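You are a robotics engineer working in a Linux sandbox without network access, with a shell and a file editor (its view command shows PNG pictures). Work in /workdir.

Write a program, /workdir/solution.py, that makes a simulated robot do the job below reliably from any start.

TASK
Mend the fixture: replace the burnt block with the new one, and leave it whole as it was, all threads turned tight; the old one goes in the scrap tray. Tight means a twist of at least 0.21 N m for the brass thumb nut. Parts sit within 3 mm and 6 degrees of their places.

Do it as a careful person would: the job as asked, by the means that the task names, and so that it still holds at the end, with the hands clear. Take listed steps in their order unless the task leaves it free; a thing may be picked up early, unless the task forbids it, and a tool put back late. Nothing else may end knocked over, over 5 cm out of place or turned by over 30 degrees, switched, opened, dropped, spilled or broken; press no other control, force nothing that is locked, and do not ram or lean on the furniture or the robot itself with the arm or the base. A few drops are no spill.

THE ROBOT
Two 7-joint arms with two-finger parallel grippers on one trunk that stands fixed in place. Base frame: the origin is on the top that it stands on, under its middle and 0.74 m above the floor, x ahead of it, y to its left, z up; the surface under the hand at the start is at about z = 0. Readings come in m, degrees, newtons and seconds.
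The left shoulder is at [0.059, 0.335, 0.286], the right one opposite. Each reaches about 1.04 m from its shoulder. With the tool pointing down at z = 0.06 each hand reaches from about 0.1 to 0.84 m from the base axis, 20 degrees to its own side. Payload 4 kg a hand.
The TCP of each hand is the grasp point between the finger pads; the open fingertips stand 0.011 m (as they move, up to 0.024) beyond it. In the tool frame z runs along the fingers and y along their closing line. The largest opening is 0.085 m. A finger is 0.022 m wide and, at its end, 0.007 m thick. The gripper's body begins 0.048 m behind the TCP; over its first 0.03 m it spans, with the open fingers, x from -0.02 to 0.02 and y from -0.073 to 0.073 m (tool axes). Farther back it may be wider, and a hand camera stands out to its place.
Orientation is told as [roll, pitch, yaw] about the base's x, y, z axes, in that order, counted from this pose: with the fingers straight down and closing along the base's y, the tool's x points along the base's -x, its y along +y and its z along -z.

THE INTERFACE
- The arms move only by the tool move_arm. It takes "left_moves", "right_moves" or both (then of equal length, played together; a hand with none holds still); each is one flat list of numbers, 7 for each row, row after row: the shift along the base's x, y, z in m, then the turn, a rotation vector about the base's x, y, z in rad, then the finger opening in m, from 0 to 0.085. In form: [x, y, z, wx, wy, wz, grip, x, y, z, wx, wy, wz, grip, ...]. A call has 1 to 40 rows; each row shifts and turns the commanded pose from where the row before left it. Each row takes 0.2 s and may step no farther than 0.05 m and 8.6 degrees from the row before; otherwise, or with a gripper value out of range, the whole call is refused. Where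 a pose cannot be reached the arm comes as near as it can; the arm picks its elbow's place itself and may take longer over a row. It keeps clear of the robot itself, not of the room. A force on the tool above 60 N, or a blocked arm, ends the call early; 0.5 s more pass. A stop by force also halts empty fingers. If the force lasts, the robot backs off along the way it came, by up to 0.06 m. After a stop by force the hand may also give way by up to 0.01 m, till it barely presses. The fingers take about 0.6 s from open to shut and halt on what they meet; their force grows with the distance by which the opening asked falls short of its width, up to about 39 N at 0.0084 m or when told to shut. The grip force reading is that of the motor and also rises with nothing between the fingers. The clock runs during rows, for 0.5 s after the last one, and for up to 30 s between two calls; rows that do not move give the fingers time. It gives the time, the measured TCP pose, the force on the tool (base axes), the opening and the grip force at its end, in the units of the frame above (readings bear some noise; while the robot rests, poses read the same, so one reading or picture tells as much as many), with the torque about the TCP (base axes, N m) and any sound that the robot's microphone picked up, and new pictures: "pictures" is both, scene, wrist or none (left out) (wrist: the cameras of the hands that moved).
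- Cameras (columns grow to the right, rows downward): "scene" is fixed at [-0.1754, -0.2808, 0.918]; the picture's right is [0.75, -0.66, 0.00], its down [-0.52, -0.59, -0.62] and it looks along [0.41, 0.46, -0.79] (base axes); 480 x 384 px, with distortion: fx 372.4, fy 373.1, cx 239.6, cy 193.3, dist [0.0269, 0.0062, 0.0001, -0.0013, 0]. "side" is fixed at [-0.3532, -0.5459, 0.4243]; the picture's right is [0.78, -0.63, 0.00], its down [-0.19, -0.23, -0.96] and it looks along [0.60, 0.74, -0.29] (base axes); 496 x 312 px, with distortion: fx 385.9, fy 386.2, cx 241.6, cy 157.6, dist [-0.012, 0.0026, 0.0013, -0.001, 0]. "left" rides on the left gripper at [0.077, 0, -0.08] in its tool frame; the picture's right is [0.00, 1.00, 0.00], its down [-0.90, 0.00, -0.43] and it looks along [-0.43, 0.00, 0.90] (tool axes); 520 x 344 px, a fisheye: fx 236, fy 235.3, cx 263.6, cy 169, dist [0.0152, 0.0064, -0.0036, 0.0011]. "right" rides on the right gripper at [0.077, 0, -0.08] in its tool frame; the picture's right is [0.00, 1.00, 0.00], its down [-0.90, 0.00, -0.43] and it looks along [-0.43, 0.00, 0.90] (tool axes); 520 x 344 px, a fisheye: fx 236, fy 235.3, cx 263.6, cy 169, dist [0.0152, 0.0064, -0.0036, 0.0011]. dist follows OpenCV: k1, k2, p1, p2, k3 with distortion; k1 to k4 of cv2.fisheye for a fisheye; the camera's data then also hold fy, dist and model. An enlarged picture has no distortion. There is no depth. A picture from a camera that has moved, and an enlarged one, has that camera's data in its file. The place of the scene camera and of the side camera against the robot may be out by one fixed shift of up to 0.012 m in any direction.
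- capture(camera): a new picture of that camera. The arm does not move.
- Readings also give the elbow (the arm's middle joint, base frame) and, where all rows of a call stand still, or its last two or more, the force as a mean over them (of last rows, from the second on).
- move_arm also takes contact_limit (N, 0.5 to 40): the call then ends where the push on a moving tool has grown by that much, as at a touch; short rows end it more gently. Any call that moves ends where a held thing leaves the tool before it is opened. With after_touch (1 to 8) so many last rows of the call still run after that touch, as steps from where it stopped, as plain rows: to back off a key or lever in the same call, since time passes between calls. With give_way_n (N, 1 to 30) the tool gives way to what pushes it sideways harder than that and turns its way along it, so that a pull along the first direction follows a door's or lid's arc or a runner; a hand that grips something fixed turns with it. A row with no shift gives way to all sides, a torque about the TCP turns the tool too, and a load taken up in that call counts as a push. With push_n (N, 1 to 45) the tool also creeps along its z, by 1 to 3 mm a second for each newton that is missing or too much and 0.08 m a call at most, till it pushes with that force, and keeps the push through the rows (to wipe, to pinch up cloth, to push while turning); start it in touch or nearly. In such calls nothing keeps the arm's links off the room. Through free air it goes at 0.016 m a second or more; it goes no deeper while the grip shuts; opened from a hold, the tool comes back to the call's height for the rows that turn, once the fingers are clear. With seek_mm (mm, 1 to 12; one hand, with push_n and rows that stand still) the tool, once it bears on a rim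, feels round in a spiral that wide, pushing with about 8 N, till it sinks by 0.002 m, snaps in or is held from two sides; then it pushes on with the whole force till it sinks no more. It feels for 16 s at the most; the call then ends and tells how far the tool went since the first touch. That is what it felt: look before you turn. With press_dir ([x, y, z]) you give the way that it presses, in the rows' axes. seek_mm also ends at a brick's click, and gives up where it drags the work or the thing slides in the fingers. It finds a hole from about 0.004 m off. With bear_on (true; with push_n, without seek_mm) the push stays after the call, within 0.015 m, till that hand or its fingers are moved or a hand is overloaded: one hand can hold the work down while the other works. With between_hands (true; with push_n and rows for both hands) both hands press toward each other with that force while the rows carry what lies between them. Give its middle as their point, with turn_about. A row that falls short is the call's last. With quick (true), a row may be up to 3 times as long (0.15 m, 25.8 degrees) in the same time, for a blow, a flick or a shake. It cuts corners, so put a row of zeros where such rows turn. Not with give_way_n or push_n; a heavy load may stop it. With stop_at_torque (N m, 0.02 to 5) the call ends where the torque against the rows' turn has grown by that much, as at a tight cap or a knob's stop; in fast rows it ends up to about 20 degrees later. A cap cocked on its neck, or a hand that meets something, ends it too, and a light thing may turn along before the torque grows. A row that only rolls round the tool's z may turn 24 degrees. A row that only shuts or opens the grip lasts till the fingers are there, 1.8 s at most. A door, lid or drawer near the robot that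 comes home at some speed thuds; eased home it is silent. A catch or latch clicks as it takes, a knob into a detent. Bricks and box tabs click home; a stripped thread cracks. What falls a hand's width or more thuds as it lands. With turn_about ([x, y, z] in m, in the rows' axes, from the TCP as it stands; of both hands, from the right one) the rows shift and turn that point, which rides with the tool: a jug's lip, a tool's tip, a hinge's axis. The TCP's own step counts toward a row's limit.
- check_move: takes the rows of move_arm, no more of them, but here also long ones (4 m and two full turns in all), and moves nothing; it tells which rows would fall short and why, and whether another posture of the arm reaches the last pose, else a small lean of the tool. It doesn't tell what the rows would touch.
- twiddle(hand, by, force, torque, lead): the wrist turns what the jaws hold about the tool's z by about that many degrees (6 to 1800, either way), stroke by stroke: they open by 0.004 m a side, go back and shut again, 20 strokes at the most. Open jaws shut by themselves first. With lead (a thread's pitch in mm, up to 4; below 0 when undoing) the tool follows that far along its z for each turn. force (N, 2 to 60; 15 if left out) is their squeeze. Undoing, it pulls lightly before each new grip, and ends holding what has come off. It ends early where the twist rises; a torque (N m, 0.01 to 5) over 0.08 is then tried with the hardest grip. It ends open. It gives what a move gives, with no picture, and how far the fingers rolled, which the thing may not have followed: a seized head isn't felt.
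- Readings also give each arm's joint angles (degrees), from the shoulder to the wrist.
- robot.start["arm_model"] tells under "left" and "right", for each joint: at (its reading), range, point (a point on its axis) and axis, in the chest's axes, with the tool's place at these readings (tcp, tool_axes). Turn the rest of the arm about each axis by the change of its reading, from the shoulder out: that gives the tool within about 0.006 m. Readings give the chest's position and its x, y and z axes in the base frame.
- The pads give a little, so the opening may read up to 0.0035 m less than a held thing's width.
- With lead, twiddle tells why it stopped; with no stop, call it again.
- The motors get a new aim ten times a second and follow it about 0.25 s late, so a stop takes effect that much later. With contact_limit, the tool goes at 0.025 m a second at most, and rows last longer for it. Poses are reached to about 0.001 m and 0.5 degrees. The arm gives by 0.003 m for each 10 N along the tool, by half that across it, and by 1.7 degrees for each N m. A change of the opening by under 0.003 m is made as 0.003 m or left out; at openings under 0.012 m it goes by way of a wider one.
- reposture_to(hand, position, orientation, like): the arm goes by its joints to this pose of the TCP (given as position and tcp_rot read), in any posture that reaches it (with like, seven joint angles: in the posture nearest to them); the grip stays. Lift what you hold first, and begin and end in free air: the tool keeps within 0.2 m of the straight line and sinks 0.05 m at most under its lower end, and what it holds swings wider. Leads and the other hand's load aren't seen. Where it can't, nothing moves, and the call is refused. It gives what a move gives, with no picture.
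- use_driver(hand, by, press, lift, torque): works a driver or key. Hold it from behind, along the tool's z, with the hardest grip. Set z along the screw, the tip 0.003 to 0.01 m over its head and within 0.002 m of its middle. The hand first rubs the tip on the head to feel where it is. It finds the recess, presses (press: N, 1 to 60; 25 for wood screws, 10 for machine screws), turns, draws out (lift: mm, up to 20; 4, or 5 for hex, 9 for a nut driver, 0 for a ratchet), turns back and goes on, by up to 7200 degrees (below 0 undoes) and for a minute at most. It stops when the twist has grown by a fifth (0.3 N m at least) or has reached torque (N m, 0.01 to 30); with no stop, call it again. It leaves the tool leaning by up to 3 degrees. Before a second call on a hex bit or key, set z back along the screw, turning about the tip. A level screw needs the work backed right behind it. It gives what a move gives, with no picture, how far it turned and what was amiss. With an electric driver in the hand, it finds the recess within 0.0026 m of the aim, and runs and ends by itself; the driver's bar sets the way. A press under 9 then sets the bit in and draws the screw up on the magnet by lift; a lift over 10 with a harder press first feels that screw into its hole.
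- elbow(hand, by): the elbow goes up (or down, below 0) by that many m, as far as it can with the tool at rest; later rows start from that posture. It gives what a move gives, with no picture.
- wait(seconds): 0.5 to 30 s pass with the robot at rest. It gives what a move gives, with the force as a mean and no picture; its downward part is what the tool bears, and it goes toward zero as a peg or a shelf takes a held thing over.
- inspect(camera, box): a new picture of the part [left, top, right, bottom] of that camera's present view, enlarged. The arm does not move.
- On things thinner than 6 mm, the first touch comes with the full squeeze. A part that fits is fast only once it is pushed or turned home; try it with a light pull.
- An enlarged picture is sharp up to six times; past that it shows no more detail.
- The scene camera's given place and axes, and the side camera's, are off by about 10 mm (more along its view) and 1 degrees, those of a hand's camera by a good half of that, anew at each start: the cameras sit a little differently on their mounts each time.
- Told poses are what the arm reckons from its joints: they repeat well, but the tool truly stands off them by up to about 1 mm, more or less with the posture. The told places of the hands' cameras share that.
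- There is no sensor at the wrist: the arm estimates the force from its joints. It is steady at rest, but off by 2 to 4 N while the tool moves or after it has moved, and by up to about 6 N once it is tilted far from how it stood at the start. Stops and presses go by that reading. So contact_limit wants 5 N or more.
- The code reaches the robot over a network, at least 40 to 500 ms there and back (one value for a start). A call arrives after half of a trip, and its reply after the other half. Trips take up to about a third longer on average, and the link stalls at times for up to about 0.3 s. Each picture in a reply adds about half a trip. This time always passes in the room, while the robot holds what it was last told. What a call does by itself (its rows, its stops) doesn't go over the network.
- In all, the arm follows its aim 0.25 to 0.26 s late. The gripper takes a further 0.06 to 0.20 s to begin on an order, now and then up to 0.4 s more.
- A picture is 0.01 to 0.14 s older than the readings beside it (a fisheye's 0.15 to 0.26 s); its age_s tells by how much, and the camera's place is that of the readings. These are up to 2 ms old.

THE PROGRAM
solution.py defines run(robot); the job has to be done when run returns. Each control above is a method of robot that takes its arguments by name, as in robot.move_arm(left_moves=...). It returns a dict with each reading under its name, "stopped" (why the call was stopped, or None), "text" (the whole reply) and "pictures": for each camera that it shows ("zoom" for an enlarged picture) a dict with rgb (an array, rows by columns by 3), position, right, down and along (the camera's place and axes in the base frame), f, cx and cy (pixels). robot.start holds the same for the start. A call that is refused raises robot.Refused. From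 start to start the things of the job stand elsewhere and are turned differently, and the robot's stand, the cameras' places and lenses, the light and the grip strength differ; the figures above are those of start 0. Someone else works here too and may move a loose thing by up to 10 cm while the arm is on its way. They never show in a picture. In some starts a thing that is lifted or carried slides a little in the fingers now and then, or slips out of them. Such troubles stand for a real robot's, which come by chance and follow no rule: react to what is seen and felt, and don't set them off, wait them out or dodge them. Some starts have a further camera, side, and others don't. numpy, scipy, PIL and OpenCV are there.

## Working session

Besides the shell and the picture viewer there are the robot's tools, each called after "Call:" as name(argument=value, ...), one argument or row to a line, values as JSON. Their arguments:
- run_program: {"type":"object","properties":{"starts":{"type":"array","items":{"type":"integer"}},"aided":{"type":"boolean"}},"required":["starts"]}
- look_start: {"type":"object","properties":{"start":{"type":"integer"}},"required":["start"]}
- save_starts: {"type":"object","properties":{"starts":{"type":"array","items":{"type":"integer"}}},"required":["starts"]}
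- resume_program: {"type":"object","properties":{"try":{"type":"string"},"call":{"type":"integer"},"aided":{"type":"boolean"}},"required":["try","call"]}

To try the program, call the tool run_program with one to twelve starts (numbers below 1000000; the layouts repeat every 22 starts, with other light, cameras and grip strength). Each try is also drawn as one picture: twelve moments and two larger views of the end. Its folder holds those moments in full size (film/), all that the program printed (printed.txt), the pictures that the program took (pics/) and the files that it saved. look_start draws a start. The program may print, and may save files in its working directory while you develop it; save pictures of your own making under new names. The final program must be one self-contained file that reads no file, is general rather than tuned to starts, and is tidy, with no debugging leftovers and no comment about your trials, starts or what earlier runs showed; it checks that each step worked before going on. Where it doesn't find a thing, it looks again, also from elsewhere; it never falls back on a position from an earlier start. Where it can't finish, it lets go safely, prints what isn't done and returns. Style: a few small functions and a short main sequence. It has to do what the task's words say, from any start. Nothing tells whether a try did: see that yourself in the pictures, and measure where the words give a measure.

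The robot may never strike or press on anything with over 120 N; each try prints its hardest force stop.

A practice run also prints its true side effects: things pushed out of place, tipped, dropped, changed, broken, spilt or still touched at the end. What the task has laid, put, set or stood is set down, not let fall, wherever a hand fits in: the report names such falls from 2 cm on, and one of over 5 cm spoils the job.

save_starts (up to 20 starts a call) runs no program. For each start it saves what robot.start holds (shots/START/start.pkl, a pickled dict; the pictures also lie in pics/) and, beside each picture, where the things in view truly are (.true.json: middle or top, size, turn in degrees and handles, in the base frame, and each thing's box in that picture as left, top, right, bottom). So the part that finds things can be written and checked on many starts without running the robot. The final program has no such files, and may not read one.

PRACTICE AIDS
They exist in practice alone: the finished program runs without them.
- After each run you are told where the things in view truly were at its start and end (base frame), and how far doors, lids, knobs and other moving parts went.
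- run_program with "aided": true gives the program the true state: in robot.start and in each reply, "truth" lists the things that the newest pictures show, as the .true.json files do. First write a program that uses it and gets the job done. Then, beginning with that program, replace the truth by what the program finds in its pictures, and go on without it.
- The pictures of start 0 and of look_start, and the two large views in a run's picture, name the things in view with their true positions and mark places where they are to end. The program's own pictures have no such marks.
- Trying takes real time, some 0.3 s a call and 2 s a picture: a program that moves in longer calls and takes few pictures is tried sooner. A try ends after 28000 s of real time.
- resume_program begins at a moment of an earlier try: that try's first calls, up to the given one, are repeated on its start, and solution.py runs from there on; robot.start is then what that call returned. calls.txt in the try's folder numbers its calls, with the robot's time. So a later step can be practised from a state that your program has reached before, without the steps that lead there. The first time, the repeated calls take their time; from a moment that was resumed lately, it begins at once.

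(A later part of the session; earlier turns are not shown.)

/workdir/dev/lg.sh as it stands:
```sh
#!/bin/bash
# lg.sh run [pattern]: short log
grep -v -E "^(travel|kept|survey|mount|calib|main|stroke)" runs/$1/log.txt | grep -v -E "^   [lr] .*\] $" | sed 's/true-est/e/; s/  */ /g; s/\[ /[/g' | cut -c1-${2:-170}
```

Call:
run_program(
  starts=[0,1,2,4,5,7,8,10,12,13],
  aided=true,
)

```text
start 0: the program ran to its end; ended at 502 s after 181 calls; force stops 0; side effects: none; picture: runs/016_start0/film.png
truly, at the start (base frame, m): fixture base middle [0.221, 0.25, 0.071], turned -114.0 degrees; new block middle [0.059, -0.102, 0.015], turned -37.0 degrees; blue nest plate middle [0.22, 0.25, 0.083], turned -114.0 degrees; black spacer middle [0.251, 0.319, 0.1], turned -114.0 degrees; black spacer middle [0.19, 0.181, 0.1], turned -114.0 degrees; press bar middle [0.22, 0.25, 0.112], turned -114.0 degrees; brass thumb nut middle [0.251, 0.319, 0.133], turned -114.0 degrees; brass thumb nut middle [0.19, 0.181, 0.133], turned -114.0 degrees; burnt block middle [0.22, 0.25, 0.067], turned -114.0 degrees; scrap tray top [0.235, -0.16, 0.004], turned -90.0 degrees; bottom left small parts cabinet drawer middle [0.565, 0.095, 0.339], slid to 0.0 (shut 0.0, open 0.125); bottom second small parts cabinet drawer middle [0.565, -0.002, 0.339], slid to 0.0 (shut 0.0, open 0.125); third left small parts cabinet drawer middle [0.565, 0.095, 0.412], slid to 0.0 (shut 0.0, open 0.125); third second small parts cabinet drawer middle [0.565, -0.002, 0.412], slid to 0.0 (shut 0.0, open 0.125); bottom third small parts cabinet drawer middle [0.565, -0.099, 0.339], slid to 0.0 (shut 0.0, open 0.125); second left small parts cabinet drawer middle [0.565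, 0.095, 0.485], slid to 0.0 (shut 0.0, open 0.125)
truly, at the end (base frame, m): fixture base middle [0.22, 0.25, 0.071], turned -114.0 degrees; new block middle [0.059, -0.102, 0.015], turned -37.0 degrees; blue nest plate middle [0.221, 0.25, 0.083], turned -114.0 degrees; black spacer middle [0.313, 0.213, 0.015], turned -112.0 degrees; black spacer middle [0.162, 0.05, 0.015], turned -113.0 degrees; press bar middle [0.074, 0.162, 0.013], turned -105.0 degrees; brass thumb nut middle [0.013, 0.212, 0.008], turned -136.0 degrees; brass thumb nut middle [0.15, 0.1, 0.008], turned -158.0 degrees; burnt block middle [0.22, 0.25, 0.067], turned -114.0 degrees; scrap tray top [0.235, -0.16, 0.004], turned -90.0 degrees; leaflet middle [0.457, 0.213, 0.133], turned -91.0 degrees; top left small parts cabinet drawer middle [0.565, 0.095, 0.558], slid to 0.0 (shut 0.0, open 0.125); second left small parts cabinet drawer middle [0.565, 0.095, 0.485], slid to 0.0 (shut 0.0, open 0.125); bottom left small parts cabinet drawer middle [0.565, 0.095, 0.339], slid to 0.0 (shut 0.0, open 0.125); third left small parts cabinet drawer middle [0.565, 0.095, 0.412], slid to 0.0 (shut 0.0, open 0.125); top second small parts cabinet drawer middle [0.565, -0.002, 0.558], slid to 0.0 (shut 0.0, open 0.125)
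truly, parts that move: bottom left small parts cabinet drawer slides from 0 (shut) to 125 (open) mm: 0 at the start, 0 to 0 on the way, 0 at the end; bottom second small parts cabinet drawer slides from 0 (shut) to 125 (open) mm: 0 at the start, 0 to 0 on the way, 0 at the end; third left small parts cabinet drawer slides from 0 (shut) to 125 (open) mm: 0 at the start, 0 to 0 on the way, 0 at the end; third second small parts cabinet drawer slides from 0 (shut) to 125 (open) mm: 0 at the start, 0 to 0 on the way, 0 at the end; bottom third small parts cabinet drawer slides from 0 (shut) to 125 (open) mm: 0 at the start, 0 to 0 on the way, 0 at the end; second left small parts cabinet drawer slides from 0 (shut) to 125 (open) mm: 0 at the start, 0 to 0 on the way, 0 at the end; second right small parts cabinet drawer slides from 0 (shut) to 125 (open) mm: 0 at the start, 0 to 0 on the way, 0 at the end; third right small parts cabinet drawer slides from 0 (shut) to 125 (open) mm: 0 at the start, 0 to 0 on the way, 0 at the end
T: the nest plate did not come away
DROP nest plate 0.124
Not done: the nest plate could not be moved

start 1: the program ran to its end; ended at 513 s after 181 calls; force stops 0; side effects: none; picture: runs/016_start1/film.png
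truly, at the start (base frame, m): fixture base middle [0.212, -0.045, 0.071], turned -87.0 degrees; new block middle [0.022, -0.139, 0.015], turned 172.0 degrees; blue nest plate middle [0.212, -0.045, 0.083], turned -87.0 degrees; black spacer middle [0.208, 0.03, 0.1], turned -87.0 degrees; black spacer middle [0.217, -0.12, 0.1], turned -87.0 degrees; press bar middle [0.212, -0.045, 0.112], turned -87.0 degrees; brass thumb nut middle [0.208, 0.03, 0.133], turned -87.0 degrees; brass thumb nut middle [0.217, -0.12, 0.133], turned -87.0 degrees; burnt block middle [0.212, -0.045, 0.067], turned -87.0 degrees; scrap tray top [0.235, -0.31, 0.004], turned -90.0 degrees; third left small parts cabinet drawer middle [0.565, -0.055, 0.412], slid to 0.0 (shut 0.0, open 0.125); bottom left small parts cabinet drawer middle [0.565, -0.055, 0.339], slid to 0.0 (shut 0.0, open 0.125); second left small parts cabinet drawer middle [0.565, -0.055, 0.485], slid to 0.0 (shut 0.0, open 0.125); bottom right small parts cabinet drawer middle [0.565, -0.346, 0.339], slid to 0.0 (shut 0.0, open 0.125); third right small parts cabinet drawer middle [0.565, -0.346, 0.412], slid to 0.0 (shut 0.0, open 0.125); second right small parts cabinet drawer middle [0.565, -0.346, 0.485], slid to 0.0 (shut 0.0, open 0.125)
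truly, at the end (base frame, m): fixture base middle [0.212, -0.045, 0.071], turned -87.0 degrees; new block middle [0.022, -0.139, 0.015], turned 172.0 degrees; blue nest plate middle [0.212, -0.045, 0.083], turned -87.0 degrees; black spacer middle [0.313, 0.025, 0.015], turned -67.0 degrees; black spacer middle [0.213, -0.196, 0.015], turned -89.0 degrees; press bar middle [0.337, -0.15, 0.013], turned -75.0 degrees; brass thumb nut middle [0.087, -0.062, 0.008], turned 68.0 degrees; brass thumb nut middle [0.112, -0.162, 0.008], turned -179.0 degrees; burnt block middle [0.212, -0.045, 0.067], turned -87.0 degrees; scrap tray top [0.235, -0.31, 0.004], turned -90.0 degrees; scrap tray middle [0.235, -0.31, 0.015], turned -90.0 degrees; top right small parts cabinet drawer middle [0.565, -0.346, 0.558], slid to 0.0 (shut 0.0, open 0.125); top third small parts cabinet drawer middle [0.565, -0.249, 0.558], slid to 0.0 (shut 0.0, open 0.125); second right small parts cabinet drawer middle [0.565, -0.346, 0.485], slid to 0.0 (shut 0.0, open 0.125); leaflet middle [0.457, 0.015, 0.133], turned -72.0 degrees; second third small parts cabinet drawer middle [0.565, -0.249, 0.485], slid to 0.0 (shut 0.0, open 0.125)
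truly, parts that move: third left small parts cabinet drawer slides from 0 (shut) to 125 (open) mm: 0 at the start, 0 to 0 on the way, 0 at the end; bottom left small parts cabinet drawer slides from 0 (shut) to 125 (open) mm: 0 at the start, 0 to 0 on the way, 0 at the end; second left small parts cabinet drawer slides from 0 (shut) to 125 (open) mm: 0 at the start, 0 to 0 on the way, 0 at the end; bottom right small parts cabinet drawer slides from 0 (shut) to 125 (open) mm: 0 at the start, 0 to 0 on the way, 0 at the end; third right small parts cabinet drawer slides from 0 (shut) to 125 (open) mm: 0 at the start, 0 to 0 on the way, 0 at the end; second right small parts cabinet drawer slides from 0 (shut) to 125 (open) mm: 0 at the start, 0 to 0 on the way, 0 at the end; bottom third small parts cabinet drawer slides from 0 (shut) to 125 (open) mm: 0 at the start, 0 to 0 on the way, 0 at the end; third third small parts cabinet drawer slides from 0 (shut) to 125 (open) mm: 0 at the start, 0 to 0 on the way, 0 at the end
Not done: the nest plate could not be moved

start 2: the program ran to its end; ended at 626 s after 306 calls; force stops 0; side effects: none; picture: runs/016_start2/film.png
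truly, at the start (base frame, m): fixture base middle [0.151, 0.572, 0.071], turned -79.0 degrees; new block middle [0.293, 0.425, 0.015], turned 60.0 degrees; blue nest plate middle [0.151, 0.572, 0.083], turned -79.0 degrees; black spacer middle [0.137, 0.645, 0.1], turned -79.0 degrees; black spacer middle [0.166, 0.498, 0.1], turned -79.0 degrees; press bar middle [0.151, 0.572, 0.112], turned -79.0 degrees; brass thumb nut middle [0.137, 0.645, 0.133], turned -79.0 degrees; brass thumb nut middle [0.166, 0.498, 0.133], turned -79.0 degrees; burnt block middle [0.151, 0.572, 0.067], turned -79.0 degrees; scrap tray top [0.095, 0.174, 0.004], turned 96.0 degrees; bottom right small parts cabinet drawer middle [0.565, 0.154, 0.339], slid to 0.0 (shut 0.0, open 0.125); third right small parts cabinet drawer middle [0.565, 0.154, 0.412], slid to 0.0 (shut 0.0, open 0.125); second right small parts cabinet drawer middle [0.565, 0.154, 0.485], slid to 0.0 (shut 0.0, open 0.125); bottom third small parts cabinet drawer middle [0.565, 0.251, 0.339], slid to 0.0 (shut 0.0, open 0.125); third third small parts cabinet drawer middle [0.565, 0.251, 0.412], slid to 0.0 (shut 0.0, open 0.125); top right small parts cabinet drawer middle [0.565, 0.154, 0.558], slid to 0.0 (shut 0.0, open 0.125)
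truly, at the end (base frame, m): fixture base middle [0.151, 0.572, 0.071], turned -79.0 degrees; new block middle [0.151, 0.571, 0.067], turned 101.0 degrees; blue nest plate middle [0.151, 0.572, 0.083], turned -79.0 degrees; black spacer middle [0.126, 0.776, 0.015], turned -68.0 degrees; black spacer middle [0.216, 0.682, 0.009], turned -49.0 degrees; press bar middle [0.013, 0.702, 0.013], turned -75.0 degrees; brass thumb nut middle [0.213, 0.738, 0.008], turned -179.0 degrees; brass thumb nut middle [0.351, 0.65, 0.008], turned -159.0 degrees; burnt block middle [0.084, 0.164, 0.019], turned 127.0 degrees; scrap tray top [0.095, 0.174, 0.004], turned 96.0 degrees; leaflet middle [0.483, 0.404, 0.133], turned -92.0 degrees; bottom left small parts cabinet drawer middle [0.565, 0.445, 0.339], slid to 0.0 (shut 0.0, open 0.125)
truly, parts that move: bottom right small parts cabinet drawer slides from 0 (shut) to 125 (open) mm: 0 at the start, 0 to 0 on the way, 0 at the end; third right small parts cabinet drawer slides from 0 (shut) to 125 (open) mm: 0 at the start, 0 to 0 on the way, 0 at the end; second right small parts cabinet drawer slides from 0 (shut) to 125 (open) mm: 0 at the start, 0 to 0 on the way, 0 at the end; bottom third small parts cabinet drawer slides from 0 (shut) to 125 (open) mm: 0 at the start, 0 to 0 on the way, 0 at the end; third third small parts cabinet drawer slides from 0 (shut) to 125 (open) mm: 0 at the start, 0 to 0 on the way, 0 at the end; top right small parts cabinet drawer slides from 0 (shut) to 125 (open) mm: 0 at the start, 0 to 0 on the way, 0 at the end; second second small parts cabinet drawer slides from 0 (shut) to 125 (open) mm: 0 at the start, 0 to 0 on the way, 0 at the end; third second small parts cabinet drawer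 slides from 0 (shut) to 125 (open) mm: 0 at the start, 0 to 0 on the way, 0 at the end
T: the fingers missed the spacer
T: the spacer is not to be seen
T: the spacer is not to be seen
T: the spacer is not to be seen
T: the spacer is not to be seen
T: the spacer is not to be seen
T: the spacer has been moved
T: the spacer has been moved
Not done: the spacer could not be moved

start 4: the program ran to its end; ended at 563 s after 236 calls; force stops 0; side effects: fx burnt is still touched; picture: runs/016_start4/film.png
truly, at the start (base frame, m): fixture base middle [0.201, 0.577, 0.071], turned -125.0 degrees; new block middle [0.038, 0.203, 0.015], turned 77.0 degrees; blue nest plate middle [0.201, 0.577, 0.083], turned -125.0 degrees; black spacer middle [0.244, 0.638, 0.1], turned -125.0 degrees; black spacer middle [0.158, 0.516, 0.1], turned -125.0 degrees; press bar middle [0.201, 0.577, 0.112], turned -125.0 degrees; brass thumb nut middle [0.244, 0.638, 0.133], turned -125.0 degrees; brass thumb nut middle [0.158, 0.516, 0.133], turned -125.0 degrees; burnt block middle [0.201, 0.577, 0.067], turned -125.0 degrees; scrap tray top [0.224, 0.304, 0.004], turned -86.0 degrees; third right small parts cabinet drawer middle [0.565, 0.154, 0.412], slid to 0.0 (shut 0.0, open 0.125); bottom right small parts cabinet drawer middle [0.565, 0.154, 0.339], slid to 0.0 (shut 0.0, open 0.125); second right small parts cabinet drawer middle [0.565, 0.154, 0.485], slid to 0.0 (shut 0.0, open 0.125); third third small parts cabinet drawer middle [0.565, 0.251, 0.412], slid to 0.0 (shut 0.0, open 0.125); bottom third small parts cabinet drawer middle [0.565, 0.251, 0.339], slid to 0.0 (shut 0.0, open 0.125); top right small parts cabinet drawer middle [0.565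, 0.154, 0.558], slid to 0.0 (shut 0.0, open 0.125)
truly, at the end (base frame, m): fixture base middle [0.201, 0.577, 0.071], turned -125.0 degrees; new block middle [0.038, 0.203, 0.015], turned 77.0 degrees; blue nest plate middle [0.062, 0.725, 0.006], turned -90.0 degrees; black spacer middle [0.337, 0.775, 0.015], turned -134.0 degrees; black spacer middle [0.3, 0.524, 0.015], turned -157.0 degrees; press bar middle [0.301, 0.725, 0.013], turned -45.0 degrees; brass thumb nut middle [0.149, 0.776, 0.008], turned -158.0 degrees; brass thumb nut middle [0.35, 0.575, 0.008], turned 156.0 degrees; burnt block middle [0.342, 0.222, 0.361], turned 105.0 degrees; scrap tray top [0.224, 0.304, 0.004], turned -86.0 degrees; third third small parts cabinet drawer middle [0.565, 0.251, 0.412], slid to 0.0 (shut 0.0, open 0.125); bottom third small parts cabinet drawer middle [0.565, 0.251, 0.339], slid to 0.0 (shut 0.0, open 0.125); third right small parts cabinet drawer middle [0.565, 0.154, 0.412], slid to 0.0 (shut 0.0, open 0.125); bottom right small parts cabinet drawer middle [0.565, 0.154, 0.339], slid to 0.0 (shut 0.0, open 0.125); second third small parts cabinet drawer middle [0.565, 0.251, 0.485], slid to 0.0 (shut 0.0, open 0.125); second right small parts cabinet drawer middle [0.565, 0.154, 0.485], slid to 0.0 (shut 0.0, open 0.125)
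truly, parts that move: third right small parts cabinet drawer slides from 0 (shut) to 125 (open) mm: 0 at the start, 0 to 0 on the way, 0 at the end; bottom right small parts cabinet drawer slides from 0 (shut) to 125 (open) mm: 0 at the start, 0 to 0 on the way, 0 at the end; second right small parts cabinet drawer slides from 0 (shut) to 125 (open) mm: 0 at the start, 0 to 0 on the way, 0 at the end; third third small parts cabinet drawer slides from 0 (shut) to 125 (open) mm: 0 at the start, 0 to 0 on the way, 0 at the end; bottom third small parts cabinet drawer slides from 0 (shut) to 125 (open) mm: 0 at the start, 0 to 0 on the way, 0 at the end; top right small parts cabinet drawer slides from 0 (shut) to 125 (open) mm: 0 at the start, 0 to 0 on the way, 0 at the end; second second small parts cabinet drawer slides from 0 (shut) to 125 (open) mm: 0 at the start, 0 to 0 on the way, 0 at the end; third second small parts cabinet drawer slides from 0 (shut) to 125 (open) mm: 0 at the start, 0 to 0 on the way, 0 at the end
T: there is no clear way
T: there is no clear way
T: there is no clear way
T: there is no clear way
T: there is no clear way
T: there is no clear way
T: there is no clear way
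Not done: the burnt block could not be moved

start 5: the program ran to its end; ended at 391 s after 117 calls; force stops 0; side effects: none; picture: runs/016_start5/film.png
truly, at the start (base frame, m): fixture base middle [0.243, 0.041, 0.071], turned -105.0 degrees; new block middle [0.022, -0.127, 0.015], turned 79.0 degrees; blue nest plate middle [0.243, 0.041, 0.083], turned -105.0 degrees; black spacer middle [0.262, 0.113, 0.1], turned -105.0 degrees; black spacer middle [0.223, -0.031, 0.1], turned -105.0 degrees; press bar middle [0.243, 0.041, 0.112], turned -105.0 degrees; brass thumb nut middle [0.262, 0.113, 0.133], turned -105.0 degrees; brass thumb nut middle [0.223, -0.031, 0.133], turned -105.0 degrees; burnt block middle [0.243, 0.041, 0.067], turned -105.0 degrees; scrap tray top [0.235, -0.21, 0.004], turned -90.0 degrees; third right small parts cabinet drawer middle [0.565, -0.246, 0.412], slid to 0.0 (shut 0.0, open 0.125); third third small parts cabinet drawer middle [0.565, -0.149, 0.412], slid to 0.0 (shut 0.0, open 0.125); bottom right small parts cabinet drawer middle [0.565, -0.246, 0.339], slid to 0.0 (shut 0.0, open 0.125); second right small parts cabinet drawer middle [0.565, -0.246, 0.485], slid to 0.0 (shut 0.0, open 0.125); bottom third small parts cabinet drawer middle [0.565, -0.149, 0.339], slid to 0.0 (shut 0.0, open 0.125); second third small parts cabinet drawer middle [0.565, -0.149, 0.485], slid to 0.0 (shut 0.0, open 0.125)
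truly, at the end (base frame, m): fixture base middle [0.243, 0.041, 0.071], turned -105.0 degrees; new block middle [0.022, -0.127, 0.015], turned 79.0 degrees; blue nest plate middle [0.243, 0.041, 0.083], turned -105.0 degrees; black spacer middle [0.262, 0.113, 0.1], turned -105.0 degrees; black spacer middle [0.223, -0.032, 0.1], turned -105.0 degrees; press bar middle [0.243, 0.041, 0.112], turned -105.0 degrees; brass thumb nut middle [0.374, 0.014, 0.008], turned -54.0 degrees; brass thumb nut middle [0.338, -0.111, 0.008], turned 180.0 degrees; burnt block middle [0.243, 0.041, 0.067], turned -105.0 degrees; scrap tray top [0.235, -0.21, 0.004], turned -90.0 degrees; leaflet middle [0.481, 0.047, 0.133], turned -82.0 degrees; bottom left small parts cabinet drawer middle [0.565, 0.045, 0.339], slid to 0.0 (shut 0.0, open 0.125); top right small parts cabinet drawer middle [0.565, -0.246, 0.558], slid to 0.0 (shut 0.0, open 0.125); bottom second small parts cabinet drawer middle [0.565, -0.052, 0.339], slid to 0.0 (shut 0.0, open 0.125); third left small parts cabinet drawer middle [0.565, 0.045, 0.412], slid to 0.0 (shut 0.0, open 0.125); second right small parts cabinet drawer middle [0.565, -0.246, 0.485], slid to 0.0 (shut 0.0, open 0.125)
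truly, parts that move: third right small parts cabinet drawer slides from 0 (shut) to 125 (open) mm: 0 at the start, 0 to 0 on the way, 0 at the end; third third small parts cabinet drawer slides from 0 (shut) to 125 (open) mm: 0 at the start, 0 to 0 on the way, 0 at the end; bottom right small parts cabinet drawer slides from 0 (shut) to 125 (open) mm: 0 at the start, 0 to 0 on the way, 0 at the end; second right small parts cabinet drawer slides from 0 (shut) to 125 (open) mm: 0 at the start, 0 to 0 on the way, 0 at the end; bottom third small parts cabinet drawer slides from 0 (shut) to 125 (open) mm: 0 at the start, 0 to 0 on the way, 0 at the end; second third small parts cabinet drawer slides from 0 (shut) to 125 (open) mm: 0 at the start, 0 to 0 on the way, 0 at the end; second second small parts cabinet drawer slides from 0 (shut) to 125 (open) mm: 0 at the start, 0 to 0 on the way, 0 at the end; second left small parts cabinet drawer slides from 0 (shut) to 125 (open) mm: 0 at the start, 0 to 0 on the way, 0 at the end
T: the arm was stopped on its way
DROP thumb nut 0.167
Not done: the thumb nut could not be moved

start 7: the program ran to its end; ended at 511 s after 211 calls; force stops 0; side effects: none; picture: runs/016_start7/film.png
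truly, at the start (base frame, m): fixture base middle [0.255, 0.046, 0.071], turned -89.0 degrees; new block middle [-0.006, -0.158, 0.015], turned 99.0 degrees; blue nest plate middle [0.255, 0.046, 0.083], turned -89.0 degrees; black spacer middle [0.254, 0.121, 0.1], turned -89.0 degrees; black spacer middle [0.257, -0.029, 0.1], turned -89.0 degrees; press bar middle [0.255, 0.046, 0.112], turned -89.0 degrees; brass thumb nut middle [0.254, 0.121, 0.133], turned -89.0 degrees; brass thumb nut middle [0.257, -0.029, 0.133], turned -89.0 degrees; burnt block middle [0.255, 0.046, 0.067], turned -89.0 degrees; scrap tray top [0.235, -0.31, 0.004], turned -90.0 degrees; bottom third small parts cabinet drawer middle [0.565, -0.249, 0.339], slid to 0.0 (shut 0.0, open 0.125); bottom second small parts cabinet drawer middle [0.565, -0.152, 0.339], slid to 0.0 (shut 0.0, open 0.125); third third small parts cabinet drawer middle [0.565, -0.249, 0.412], slid to 0.0 (shut 0.0, open 0.125); third second small parts cabinet drawer middle [0.565, -0.152, 0.412], slid to 0.0 (shut 0.0, open 0.125); bottom right small parts cabinet drawer middle [0.565, -0.346, 0.339], slid to 0.0 (shut 0.0, open 0.125); bottom left small parts cabinet drawer middle [0.565, -0.055, 0.339], slid to 0.0 (shut 0.0, open 0.125)
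truly, at the end (base frame, m): fixture base middle [0.255, 0.046, 0.071], turned -89.0 degrees; new block middle [-0.006, -0.158, 0.015], turned 99.0 degrees; blue nest plate middle [0.138, -0.087, 0.006], turned -90.0 degrees; black spacer middle [0.15, 0.074, 0.015], turned -112.0 degrees; black spacer middle [0.063, -0.074, 0.015], turned -113.0 degrees; press bar middle [0.288, -0.125, 0.013], turned -165.0 degrees; brass thumb nut middle [0.35, 0.299, 0.008], turned -91.0 degrees; brass thumb nut middle [0.338, -0.188, 0.008], turned 179.0 degrees; burnt block middle [0.236, -0.3, 0.019], turned -119.0 degrees; scrap tray top [0.235, -0.31, 0.004], turned -90.0 degrees; scrap tray middle [0.235, -0.31, 0.015], turned -90.0 degrees; top right small parts cabinet drawer middle [0.565, -0.346, 0.558], slid to 0.0 (shut 0.0, open 0.125); top third small parts cabinet drawer middle [0.565, -0.249, 0.558], slid to 0.0 (shut 0.0, open 0.125); second right small parts cabinet drawer middle [0.565, -0.346, 0.485], slid to 0.0 (shut 0.0, open 0.125); yellow flat plug middle [0.133, -0.568, 0.005], turned -90.0 degrees; second third small parts cabinet drawer middle [0.565, -0.249, 0.485], slid to 0.0 (shut 0.0, open 0.125)
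truly, parts that move: bottom third small parts cabinet drawer slides from 0 (shut) to 125 (open) mm: 0 at the start, 0 to 0 on the way, 0 at the end; bottom second small parts cabinet drawer slides from 0 (shut) to 125 (open) mm: 0 at the start, 0 to 0 on the way, 0 at the end; third third small parts cabinet drawer slides from 0 (shut) to 125 (open) mm: 0 at the start, 0 to 0 on the way, 0 at the end; third second small parts cabinet drawer slides from 0 (shut) to 125 (open) mm: 0 at the start, 0 to 0 on the way, 0 at the end; bottom right small parts cabinet drawer slides from 0 (shut) to 125 (open) mm: 0 at the start, 0 to 0 on the way, 0 at the end; bottom left small parts cabinet drawer slides from 0 (shut) to 125 (open) mm: 0 at the start, 0 to 0 on the way, 0 at the end; second right small parts cabinet drawer slides from 0 (shut) to 125 (open) mm: 0 at the start, 0 to 0 on the way, 0 at the end; third right small parts cabinet drawer slides from 0 (shut) to 125 (open) mm: 0 at the start, 0 to 0 on the way, 0 at the end
Not done: the new block could not be moved

start 8: the program ran to its end; ended at 611 s after 242 calls; force stops 0; side effects: none; picture: runs/016_start8/film.png
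truly, at the start (base frame, m): fixture base middle [0.234, -0.033, 0.071], turned -95.0 degrees; new block middle [-0.005, -0.223, 0.015], turned -71.0 degrees; blue nest plate middle [0.234, -0.033, 0.083], turned -95.0 degrees; black spacer middle [0.241, 0.042, 0.1], turned -95.0 degrees; black spacer middle [0.227, -0.108, 0.1], turned -95.0 degrees; press bar middle [0.234, -0.033, 0.112], turned -95.0 degrees; brass thumb nut middle [0.241, 0.042, 0.133], turned -95.0 degrees; brass thumb nut middle [0.227, -0.108, 0.133], turned -95.0 degrees; burnt block middle [0.234, -0.033, 0.067], turned -95.0 degrees; scrap tray top [0.235, -0.31, 0.004], turned -90.0 degrees; bottom left small parts cabinet drawer middle [0.565, -0.055, 0.339], slid to 0.0 (shut 0.0, open 0.125); third right small parts cabinet drawer middle [0.565, -0.346, 0.412], slid to 0.0 (shut 0.0, open 0.125); third third small parts cabinet drawer middle [0.565, -0.249, 0.412], slid to 0.0 (shut 0.0, open 0.125); bottom right small parts cabinet drawer middle [0.565, -0.346, 0.339], slid to 0.0 (shut 0.0, open 0.125); bottom third small parts cabinet drawer middle [0.565, -0.249, 0.339], slid to 0.0 (shut 0.0, open 0.125); third left small parts cabinet drawer middle [0.565, -0.055, 0.412], slid to 0.0 (shut 0.0, open 0.125)
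truly, at the end (base frame, m): fixture base middle [0.234, -0.033, 0.071], turned -95.0 degrees; new block middle [-0.005, -0.223, 0.015], turned -71.0 degrees; blue nest plate middle [0.088, -0.101, 0.006], turned -105.0 degrees; black spacer middle [0.339, -0.027, 0.015], turned -91.0 degrees; black spacer middle [0.138, -0.175, 0.015], turned -113.0 degrees; press bar middle [0.263, 0.15, 0.013], turned -30.0 degrees; brass thumb nut middle [0.001, -0.139, 0.008], turned 165.0 degrees; brass thumb nut middle [0.337, -0.201, 0.008], turned -158.0 degrees; burnt block middle [0.235, -0.288, 0.019], turned -119.0 degrees; scrap tray top [0.235, -0.31, 0.004], turned -90.0 degrees; scrap tray middle [0.235, -0.31, 0.015], turned -90.0 degrees; top right small parts cabinet drawer middle [0.565, -0.346, 0.558], slid to 0.0 (shut 0.0, open 0.125); top third small parts cabinet drawer middle [0.565, -0.249, 0.558], slid to 0.0 (shut 0.0, open 0.125); second right small parts cabinet drawer middle [0.565, -0.346, 0.485], slid to 0.0 (shut 0.0, open 0.125); yellow flat plug middle [0.133, -0.568, 0.005], turned -90.0 degrees; second third small parts cabinet drawer middle [0.565, -0.249, 0.485], slid to 0.0 (shut 0.0, open 0.125)
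truly, parts that move: bottom left small parts cabinet drawer slides from 0 (shut) to 125 (open) mm: 0 at the start, 0 to 0 on the way, 0 at the end; third right small parts cabinet drawer slides from 0 (shut) to 125 (open) mm: 0 at the start, 0 to 0 on the way, 0 at the end; third third small parts cabinet drawer slides from 0 (shut) to 125 (open) mm: 0 at the start, 0 to 0 on the way, 0 at the end; bottom right small parts cabinet drawer slides from 0 (shut) to 125 (open) mm: 0 at the start, 0 to 0 on the way, 0 at the end; bottom third small parts cabinet drawer slides from 0 (shut) to 125 (open) mm: 0 at the start, 0 to 0 on the way, 0 at the end; third left small parts cabinet drawer slides from 0 (shut) to 125 (open) mm: 0 at the start, 0 to 0 on the way, 0 at the end; second right small parts cabinet drawer slides from 0 (shut) to 125 (open) mm: 0 at the start, 0 to 0 on the way, 0 at the end; second third small parts cabinet drawer slides from 0 (shut) to 125 (open) mm: 0 at the start, 0 to 0 on the way, 0 at the end
T: the arm was stopped on its way
DROP thumb nut 0.059
T: the thumb nut has been moved
T: the spacer did not go down
T: the spacer did not go down
Not done: the new block could not be moved

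start 10: the program ran to its end; ended at 536 s after 208 calls; force stops 0; side effects: none; picture: runs/016_start10/film.png
truly, at the start (base frame, m): fixture base middle [0.202, -0.086, 0.071], turned 107.0 degrees; new block middle [-0.012, -0.132, 0.015], turned 168.0 degrees; blue nest plate middle [0.202, -0.086, 0.083], turned 107.0 degrees; black spacer middle [0.225, -0.158, 0.1], turned 107.0 degrees; black spacer middle [0.18, -0.014, 0.1], turned 107.0 degrees; press bar middle [0.202, -0.086, 0.112], turned 107.0 degrees; brass thumb nut middle [0.225, -0.158, 0.133], turned 107.0 degrees; brass thumb nut middle [0.18, -0.014, 0.133], turned 107.0 degrees; burnt block middle [0.202, -0.086, 0.067], turned 107.0 degrees; scrap tray top [0.015, 0.16, 0.004], turned 90.0 degrees
truly, at the end (base frame, m): fixture base middle [0.202, -0.086, 0.071], turned 107.0 degrees; new block middle [-0.012, -0.132, 0.015], turned 168.0 degrees; blue nest plate middle [0.202, -0.086, 0.083], turned 107.0 degrees; black spacer middle [0.188, -0.351, 0.015], turned -180.0 degrees; black spacer middle [0.274, 0.037, 0.015], turned 112.0 degrees; press bar middle [-0.025, -0.213, 0.013], turned 180.0 degrees; brass thumb nut middle [0.1, -0.164, 0.008], turned 44.0 degrees; brass thumb nut middle [0.088, -0.1, 0.008], turned 46.0 degrees; burnt block middle [0.203, -0.086, 0.067], turned 107.0 degrees; scrap tray top [0.015, 0.16, 0.004], turned 90.0 degrees; leaflet middle [-0.227, -0.221, 0.133], turned 88.0 degrees
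truly, parts that move: bottom left small parts cabinet drawer slides from 0 (shut) to 125 (open) mm: 0 at the start, 0 to 0 on the way, 0 at the end; bottom second small parts cabinet drawer slides from 0 (shut) to 125 (open) mm: 0 at the start, 0 to 0 on the way, 0 at the end; third left small parts cabinet drawer slides from 0 (shut) to 125 (open) mm: 0 at the start, 0 to 0 on the way, 0 at the end
T: the arm was stopped on its way
T: the arm was stopped on its way
T: the arm was stopped on its way
T: the arm was stopped on its way
T: the arm was stopped on its way
T: the arm was stopped on its way
T: the arm was stopped on its way
T: the arm was stopped on its way
T: the arm was stopped on its way
T: the arm was stopped on its way
Not done: the nest plate could not be moved

start 12: the program ran to its end; ended at 693 s after 269 calls; force stops 1, the hardest at 91 N; side effects: parts cabinet drawer16 was changed; picture: runs/016_start12/film.png
truly, at the start (base frame, m): fixture base middle [0.196, 0.114, 0.071], turned -101.0 degrees; new block middle [0.011, -0.134, 0.015], turned 63.0 degrees; blue nest plate middle [0.196, 0.114, 0.083], turned -101.0 degrees; black spacer middle [0.21, 0.188, 0.1], turned -101.0 degrees; black spacer middle [0.182, 0.04, 0.1], turned -101.0 degrees; press bar middle [0.196, 0.114, 0.112], turned -101.0 degrees; brass thumb nut middle [0.21, 0.188, 0.133], turned -101.0 degrees; brass thumb nut middle [0.182, 0.04, 0.133], turned -101.0 degrees; burnt block middle [0.196, 0.114, 0.067], turned -101.0 degrees; scrap tray top [0.185, -0.16, 0.004], turned -90.0 degrees; bottom second small parts cabinet drawer middle [0.515, -0.002, 0.339], slid to 0.0 (shut 0.0, open 0.125); bottom left small parts cabinet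 drawer middle [0.515, 0.095, 0.339], slid to 0.0 (shut 0.0, open 0.125); third second small parts cabinet drawer middle [0.515, -0.002, 0.412], slid to 0.0 (shut 0.0, open 0.125); bottom third small parts cabinet drawer middle [0.515, -0.099, 0.339], slid to 0.0 (shut 0.0, open 0.125); third left small parts cabinet drawer middle [0.515, 0.095, 0.412], slid to 0.0 (shut 0.0, open 0.125); third third small parts cabinet drawer middle [0.515, -0.099, 0.412], slid to 0.0 (shut 0.0, open 0.125)
truly, at the end (base frame, m): fixture base middle [0.196, 0.114, 0.071], turned -101.0 degrees; new block middle [0.3, -0.152, 0.015], turned 89.0 degrees; blue nest plate middle [0.075, 0.175, 0.006], turned -90.0 degrees; black spacer middle [0.302, 0.102, 0.015], turned -113.0 degrees; black spacer middle [0.176, -0.036, 0.015], turned -90.0 degrees; press bar middle [0.213, 0.313, 0.013], turned -30.0 degrees; brass thumb nut middle [0.0, 0.188, 0.008], turned -152.0 degrees; brass thumb nut middle [0.289, -0.012, 0.008], turned 178.0 degrees; burnt block middle [0.183, -0.122, 0.019], turned 2.0 degrees; scrap tray top [0.185, -0.157, 0.004], turned -90.0 degrees; top right small parts cabinet drawer middle [0.506, -0.196, 0.558], slid to 0.0084 (shut 0.0, open 0.125); top third small parts cabinet drawer middle [0.515, -0.099, 0.558], slid to 0.0 (shut 0.0, open 0.125); second right small parts cabinet drawer middle [0.515, -0.196, 0.485], slid to 0.0 (shut 0.0, open 0.125); second third small parts cabinet drawer middle [0.515, -0.099, 0.485], slid to 0.0 (shut 0.0, open 0.125); top second small parts cabinet drawer middle [0.515, -0.002, 0.558], slid to 0.0 (shut 0.0, open 0.125); third right small parts cabinet drawer middle [0.515, -0.196, 0.412], slid to 0.0 (shut 0.0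, open 0.125)
truly, parts that move: bottom second small parts cabinet drawer slides from 0 (shut) to 125 (open) mm: 0 at the start, 0 to 0 on the way, 0 at the end; bottom left small parts cabinet drawer slides from 0 (shut) to 125 (open) mm: 0 at the start, 0 to 0 on the way, 0 at the end; third second small parts cabinet drawer slides from 0 (shut) to 125 (open) mm: 0 at the start, 0 to 0 on the way, 0 at the end; bottom third small parts cabinet drawer slides from 0 (shut) to 125 (open) mm: 0 at the start, 0 to 0 on the way, 0 at the end; third left small parts cabinet drawer slides from 0 (shut) to 125 (open) mm: 0 at the start, 0 to 0 on the way, 0 at the end; third third small parts cabinet drawer slides from 0 (shut) to 125 (open) mm: 0 at the start, 0 to 0 on the way, 0 at the end; second right small parts cabinet drawer slides from 0 (shut) to 125 (open) mm: 0 at the start, 0 to 0 on the way, 0 at the end; third right small parts cabinet drawer slides from 0 (shut) to 125 (open) mm: 0 at the start, 0 to 0 on the way, 0 at the end
T: the arm was stopped on its way
T: there is no clear way
T: there is no clear way
T: there is no clear way
T: there is no clear way
T: there is no clear way
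T: there is no clear way
T: there is no clear way
Not done: the new block could not be moved

start 13: the program ran to its end; ended at 906 s after 420 calls; force stops 0; side effects: fx nut0 is still touched; picture: runs/016_start13/film.png
truly, at the start (base frame, m): fixture base middle [0.219, 0.119, 0.071], turned -80.0 degrees; new block middle [0.104, -0.185, 0.015], turned -103.0 degrees; blue nest plate middle [0.219, 0.119, 0.083], turned -80.0 degrees; black spacer middle [0.232, 0.045, 0.1], turned -80.0 degrees; press bar middle [0.219, 0.119, 0.112], turned -80.0 degrees; brass thumb nut middle [0.205, 0.192, 0.133], turned -80.0 degrees; brass thumb nut middle [0.232, 0.045, 0.133], turned -80.0 degrees; burnt block middle [0.219, 0.119, 0.067], turned -80.0 degrees; scrap tray top [0.235, -0.21, 0.004], turned -90.0 degrees; bottom second small parts cabinet drawer middle [0.565, -0.052, 0.339], slid to 0.0 (shut 0.0, open 0.125); third second small parts cabinet drawer middle [0.565, -0.052, 0.412], slid to 0.0 (shut 0.0, open 0.125); bottom left small parts cabinet drawer middle [0.565, 0.045, 0.339], slid to 0.0 (shut 0.0, open 0.125); third left small parts cabinet drawer middle [0.565, 0.045, 0.412], slid to 0.0 (shut 0.0, open 0.125); second second small parts cabinet drawer middle [0.565, -0.052, 0.485], slid to 0.0 (shut 0.0, open 0.125); second left small parts cabinet drawer middle [0.565, 0.045, 0.485], slid to 0.0 (shut 0.0, open 0.125); bottom third small parts cabinet drawer middle [0.565, -0.149, 0.339], slid to 0.0 (shut 0.0, open 0.125)
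truly, at the end (base frame, m): fixture base middle [0.219, 0.118, 0.071], turned -80.0 degrees; new block middle [0.218, 0.119, 0.067], turned -79.0 degrees; blue nest plate middle [0.218, 0.118, 0.083], turned -80.0 degrees; black spacer middle [0.205, 0.192, 0.1], turned -31.0 degrees; black spacer middle [0.232, 0.045, 0.1], turned -147.0 degrees; press bar middle [0.218, 0.118, 0.112], turned -80.0 degrees; brass thumb nut middle [0.201, 0.286, 0.331], turned -156.0 degrees; brass thumb nut middle [0.232, 0.045, 0.14], turned -148.0 degrees; burnt block middle [0.227, -0.21, 0.019], turned 1.0 degrees; scrap tray top [0.235, -0.21, 0.004], turned -90.0 degrees; second left small parts cabinet drawer middle [0.565, 0.045, 0.485], slid to 0.0 (shut 0.0, open 0.125); bottom left small parts cabinet drawer middle [0.565, 0.045, 0.339], slid to 0.0 (shut 0.0, open 0.125); third left small parts cabinet drawer middle [0.565, 0.045, 0.412], slid to 0.0 (shut 0.0, open 0.125)
truly, parts that move: bottom second small parts cabinet drawer slides from 0 (shut) to 125 (open) mm: 0 at the start, 0 to 0 on the way, 0 at the end; third second small parts cabinet drawer slides from 0 (shut) to 125 (open) mm: 0 at the start, 0 to 0 on the way, 0 at the end; bottom left small parts cabinet drawer slides from 0 (shut) to 125 (open) mm: 0 at the start, 0 to 0 on the way, 0 at the end; third left small parts cabinet drawer slides from 0 (shut) to 125 (open) mm: 0 at the start, 0 to 0 on the way, 0 at the end; second second small parts cabinet drawer slides from 0 (shut) to 125 (open) mm: 0 at the start, 0 to 0 on the way, 0 at the end; second left small parts cabinet drawer slides from 0 (shut) to 125 (open) mm: 0 at the start, 0 to 0 on the way, 0 at the end; bottom third small parts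 cabinet drawer slides from 0 (shut) to 125 (open) mm: 0 at the start, 0 to 0 on the way, 0 at the end; second right small parts cabinet drawer slides from 0 (shut) to 125 (open) mm: 0 at the start, 0 to 0 on the way, 0 at the end
T: the burnt block did not go down
T: the spacer did not go down
T: the spacer did not go down
T: there is no clear way
T: there is no clear way
T: there is no clear way
T: there is no clear way
T: there is no clear way
T: there is no clear way
T: there is no clear way
T: there is no clear way
Not done: the thumb nut could not be moved
```

```bash
cd /workdir; echo ---0; dev/lg.sh 016_start0 200 | tail -22; echo ---1; dev/lg.sh 016_start1 200 | tail -5; grep -E "^(main|kept|survey)" runs/016_start1/log.txt; echo ---5; dev/lg.sh 016_start5 220 | tail -22
```

```text
---0
after spacer [0.6 -0.2 -0. 0. 0. -9.5] 0.88
after spacer [312.9 212.8 15. ] 67.6 e [0.1 0.2 -0. ] yaw 0.4 tilt 0
== bring spacer 0
plan spacer 1600 0.15981100123792116 right [0. 0. 0.02 0. 0. -1.57] [0.163 0.05 0.015 0. 0. 1.178]
locate fixture base [220.5 250.6 71. ] 66.3 e [-0.5 -0.6 0. ] yaw -0.3 tilt 0 0.91
gripped spacer [190.1 181.8 100.3] 66.4 e [-0.1 0.2 -0.3] yaw -0.4 tilt 0
held spacer [0.6 0. 0.3] 0.49
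held spacer [161.9 49.8 51.6] 67.3 e [0.1 0.2 0.4] yaw -0.3 tilt 0
down spacer [162.5 50.3 15.3] 67.3 e [-0.5 -0.3 -0.3] yaw -0.3 tilt 0
after spacer [0.2 0.2 -0.7 0. 0. 10.2] 0.78
after spacer [162.5 50.3 15.3] 67.3 e [-0.5 -0.3 -0.3] yaw -0.3 tilt 0
== bring nest plate 0
plan nest plate 16 0.2106814536773081 right [0. 0. 0.02 0. 0. 3.14] [0.262 0.075 0.004 0. 0. 1.047]
locate fixture base [220.1 250.8 71. ] 66.3 e [-0.1 -0.8 0. ] yaw -0.3 tilt 0 0.92
gripped nest plate [219.9 250.1 82.7] 66.5 e [0.1 -0.1 0.3] yaw -0.5 tilt 1
 r 499.0 [219.3 250.1 123.9] [-0.1 0. -113.5] F [-1. -0.4 -1.3] T -0.14 o 42.8 0.1 q [73 49 -2 66 2 66 -9] stopped in row 1 (right hand): the held thing left the tool; the commanded pose is now the me
TROUBLE the nest plate did not come away
trouble nest plate [219.3 250.1 107.5] 66.5 e [1.7 -0.1 -24.5] yaw -0.5 tilt 0
after trouble nest plate [219.3 250.1 6. ] 66.5 e [1.7 -0.1 77. ] yaw -0.5 tilt 0
== bring nest plate 1
plan nest plate 16 inf
plan nest plate 16 inf
---1
after spacer [4.3 0.1 -4.1 0. 0. 53.1] 0.94
after spacer [212.8 -200.1 18.9] 90.2 e [0.2 4.1 -3.9] yaw 0.8 tilt 0
== bring nest plate 0
plan nest plate 0 inf
plan nest plate 0 inf
survey scrap tray [ 235.  -317.5    4. ] 91.7 true-est [0.  7.5 0. ] yaw -1.7 tilt None 0.81
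survey fixture base [205. -55.  71.] 91.7 true-est [ 7. 10.  0.] yaw 1.3 tilt 0 0.46
survey new block [  10.  -152.5   15. ] 0.0 true-est [12.  13.5  0. ] yaw -8.0 tilt 0 0.85
main left [0.2, 0.2]
kept nest plate 0
kept press bar 1
kept new block 2
---5
locate fixture base [242.6 39. 71. ] 75.1 e [0.4 2. 0. ] yaw -0.1 tilt 0 0.9
free at 6.87549354156988
== bring thumb nut 0
plan thumb nut 1568 0.21337037731728403 left [0. 0. 0.02 0. 0. 0. ] [0.338 -0.113 0.011 0. 0. -1.963]
held thumb nut [-0.7 -0. 0.5] 0.84
held thumb nut [337.3 -112.6 42.3] -112.6 e [0.7 1.6 -0.3] yaw -67.4 tilt 0
down thumb nut [337.5 -112.3 8.2] -112.6 e [0.5 1.3 -0.2] yaw -67.4 tilt 0
after thumb nut [-1.5 0.7 2.6 0. 0. 10.5] 0.92
after thumb nut [337.5 -112.3 8.2] -112.6 e [0.5 1.3 -0.2] yaw -67.4 tilt 0
locate fixture base [243.6 39.7 71. ] 75.1 e [-0.6 1.3 -0. ] yaw -0.1 tilt 0 0.82
free at 6.875493541569878
== bring thumb nut 0
plan thumb nut 1264 0.31774517528615753 left [0. 0. 0.02 0. 0. 0. ] [0.35 -0.037 0.011 0. 0. 0.393]
 l 388.3 [292.9 60.3 166.7] [-0.1 -0.1 -176.2] F [1. -0.3 -1.5] T -0.06 o 21.7 0.0 q [55 17 8 115 -3 48 -50] stopped in row 14 (left hand): the held thing left the tool; the commanded pose is now the measured one
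TROUBLE the arm was stopped on its way
trouble thumb nut [292.9 60.3 147.9] -176.2 e [81.1 -46.3 -139.9] yaw -57.8 tilt 180
after trouble thumb nut [292.9 60.3 8. ] -176.2 e [81.1 -46.3 0. ] yaw -57.8 tilt 180
== bring thumb nut 1
plan thumb nut 1264 inf
plan thumb nut 384 inf
```

```bash
cd /workdir; echo ---12; grep -n -B12 -A12 "TROUBLE the arm" runs/016_start12/log.txt | cut -c1-260; echo ---10;  grep -B4 -A1 "TROUBLE the arm" runs/016_start10/log.txt | cut -c1-330 | head -30
```

```text
---12
252-   r 571.3 [ 75.  175.1  26.2] [  0.    0.  -90.2] F [ 0.5  1.2 -0.6] T 0.2 o 52.0 28.6 q [ 81  47 -11  94  12  41  -9] 
253-   r 572.9 [ 74.9 175.3  23.6] [ -0.1   0.  -90.2] F [ 1.3 -1.8  3. ] T 0.26 o 52.0 29.0 q [ 81  47 -11  94  13  40  -9] 
254-   r 574.2 [ 75.  175.3  23.5] [  0.    0.1 -90.2] F [ 1.3 -1.7  2.8] T 0.25 o 52.0 28.6 q [ 81  47 -11  94  13  40  -9] 
255-down nest plate [ 75.  175.3   7.1] 89.8 true-est [-0.  -0.3 -1.1] yaw 0.2 tilt 0
256-   r 575.8 [ 75.  175.4  21.9] [  0.    0.1 -90.2] F [ 0.7  0.8 -0.9] T 0.22 o 76.0 0.1 q [ 81  47 -11  94  13  40  -9] 
257-   r 577.5 [ 75.  174.8 112.6] [  0.    0.2 -90.2] F [ 1.1  0.  -0.6] T 0.0 o 76.0 0.0 q [ 81  39 -12  90  10  52  -6] 
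258-after nest plate [-0.5  0.3 -0.7  0.   0.  -1.7] 1.0
259-after nest plate [ 75.  175.3   7.1] 89.8 true-est [-0.  -0.3 -1.1] yaw 0.2 tilt 0
260-== bring burnt block 0
261-plan burnt block 40 0.44023965971554313 right [0.   0.   0.02 0.   0.   3.14] [ 0.182 -0.125  0.016  0.     0.     0.029]
262-travel [0. 0. 0.] 0.174 0.82 6
263-   r 579.8 [ 75.  174.4 114.6] [  0.    0.1 -90.2] F [ 0.7  0.3 -0.3] T -0.02 o 64.0 0.0 q [ 80  39 -12  90  10  52  -6]  right hand out of reach, approached as far as the arm can: row 1 (row 1: the arm would meet the other arm; short by 0.007 m and 0.0 de
264:TROUBLE the arm was stopped on its way
265-trouble burnt block [195.5 113.6  67. ] 79.2 true-est [0.5 0.4 0. ] yaw -0.2 tilt 0
266-   r 580.9 [ 75.  174.4 114.5] [  0.    0.1 -90.2] F [ 0.5  0.2 -0.4] T -0.04 o 64.0 0.0 q [ 80  39 -12  90  10  52  -6] 
267-   r 582.2 [ 75.  174.4 114.5] [  0.    0.1 -90.2] F [ 0.6  0.4 -0.3] T -0.02 o 64.0 0.1 q [ 80  39 -12  90  10  52  -6]  right hand out of reach, approached as far as the arm can: row 1 (row 1: the arm would meet the other arm; short by 0.035 m and 0.0 de
268-after trouble burnt block [195.5 113.6  67. ] 79.2 true-est [0.5 0.4 0. ] yaw -0.2 tilt 0
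269-== bring burnt block 1
270-plan burnt block 40 0.6526645027824718 right [0.   0.   0.02 0.   0.   0.  ] [ 0.182 -0.125  0.016  0.     0.    -3.112]
271-travel [0. 0. 0.] 0.174 0.02 25
272-   r 589.5 [195.5 113.9 172. ] [   0.2   -0.2 -280.6] F [ 1.1  0.3 -0.2] T 0.17 o 64.0 0.0 q [  98   32   39   96  -23   60 -152] 
273-locate fixture base [195.7 112.9  71. ] 79.2 true-est [0.3 1.1 0. ] yaw -0.2 tilt 0 0.98
274-   r 591.7 [195.9 113.1 109. ] [   0.2   -0.1 -280.5] F [0.3 0.7 0.3] T 0.18 o 64.0 0.1 q [  96   37   36  101  -27   51 -149] 
275-   r 593.1 [196.  113.1 110.1] [  -0.3    0.1 -281. ] F [0.3 1.1 0.5] T 0.17 o 64.0 0.1 q [  96   37   36  100  -27   51 -150] 
276-   r 595.1 [195.7 112.7  82.7] [  -0.2    0.1 -281.1] F [0.1 1.9 0. ] T 0.21 o 64.0 0.0 q [  95   40   34  102  -29   48 -148] 
---10
gripped press bar [202.3 -86.  112.4] 107.5 true-est [-0.3  0.  -0.4] yaw -0.5 tilt 0
   l 432.5 [202.3 -85.9 167.9] [   0.1    0.1 -252.5] F [ 1.3 -0.1 -4.7] T -0.17 o 36.0 38.7 q [ 65  27  -8 100   4  54  -2] 
travel [0.   0.   0.06] 0.186 0.77 11
   l 435.7 [   9.7 -199.6  112.9] [   0.2    0.  -201.1] F [ 1.8  1.5 -2.4] T -0.12 o 36.0 38.2 q [ 98  41   4  85  -4  55 -71]  left hand out of reach, approached as far as the arm can: row 12 (row 12: the arm would meet the other arm; short by 0.004 m and 1.0 degrees)
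TROUBLE the arm was stopped on its way
trouble press bar [   9.7 -199.7   95.5] 158.9 true-est [ 0.3 -0.3 -0.5] yaw 0.1 tilt 0
--
gripped spacer [ 225.  -157.4  100.2] 107.2 true-est [ 0.   0.4 -0.2] yaw -0.2 tilt 0
   l 493.2 [ 224.9 -158.4  183.8] [   0.     0.  -387.8] F [ 0.9  1.  -2.7] T -0.11 o 20.1 36.8 q [ 48  41 -42  82  28  68 115] 
travel [0. 0. 0.] 0.187 0.42 9
   l 496.3 [ 192.1 -328.2   79.9] [   0.3    0.3 -402.8] F [ 0.3  1.3 -1. ] T -0.02 o 20.1 37.3 q [ 67  67 -38  43  36  78 130]  left hand out of reach, approached as far as the arm can: row 11 (row 11: the arm would meet the other arm; short by 0.026 m and 2.0 degrees)
TROUBLE the arm was stopped on its way
trouble spacer [ 192.1 -328.1   64.3] 92.2 true-est [-0.1  0.1 -0.3] yaw -0.2 tilt 0
--
== bring nest plate 0
plan nest plate 210 0.23404474993905316 left [0.   0.   0.02 0.   0.   0.  ] [ 0.213 -0.275  0.004  0.     0.     2.88 ]
travel [0. 0. 0.] 0.189 0.35 11
   l 510.0 [ 187.7 -350.1  103. ] [  -0.2   -0.3 -315.1] F [-0.3 -0.2 -1.4] T -0.12 o 76.9 0.1 q [ 74  67 -24  33  22  82  48]  left hand out of reach, approached as far as the arm can: row 1 (row 1: the arm would meet the other arm; short by 0.008 m and 0.0 degrees)
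TROUBLE the arm was stopped on its way
trouble nest plate [202.5 -86.2  83. ] 107.4 true-est [-0.5  0.2  0. ] yaw -0.4 tilt 0
--
== bring nest plate 1
plan nest plate 210 0.534062203231573 left [0.   0.   0.02 0.   0.   0.  ] [ 0.213 -0.275  0.004  0.     0.     2.88 ]
travel [0. 0. 0.] 0.189 0.35 10
   l 513.4 [ 187.7 -350.1  103. ] [  -0.2   -0.3 -315.1] F [-0.4 -0.1 -1.3] T -0.11 o 76.9 0.0 q [ 74  67 -24  33  22  82  48]  left hand out of reach, approached as far as the arm can: row 1 (row 1: the arm would meet the other arm; short by 0.009 m and 0.0 degrees)
TROUBLE the arm was stopped on its way
trouble nest plate [202.5 -86.2  83. ] 107.4 true-est [-0.5  0.2  0. ] yaw -0.4 tilt 0
--
== bring nest plate 2
plan nest plate 210 0.8340622032315731 left [0.   0.   0.02 0.   0.   0.  ] [ 0.213 -0.275  0.004  0.     0.     2.88 ]
```

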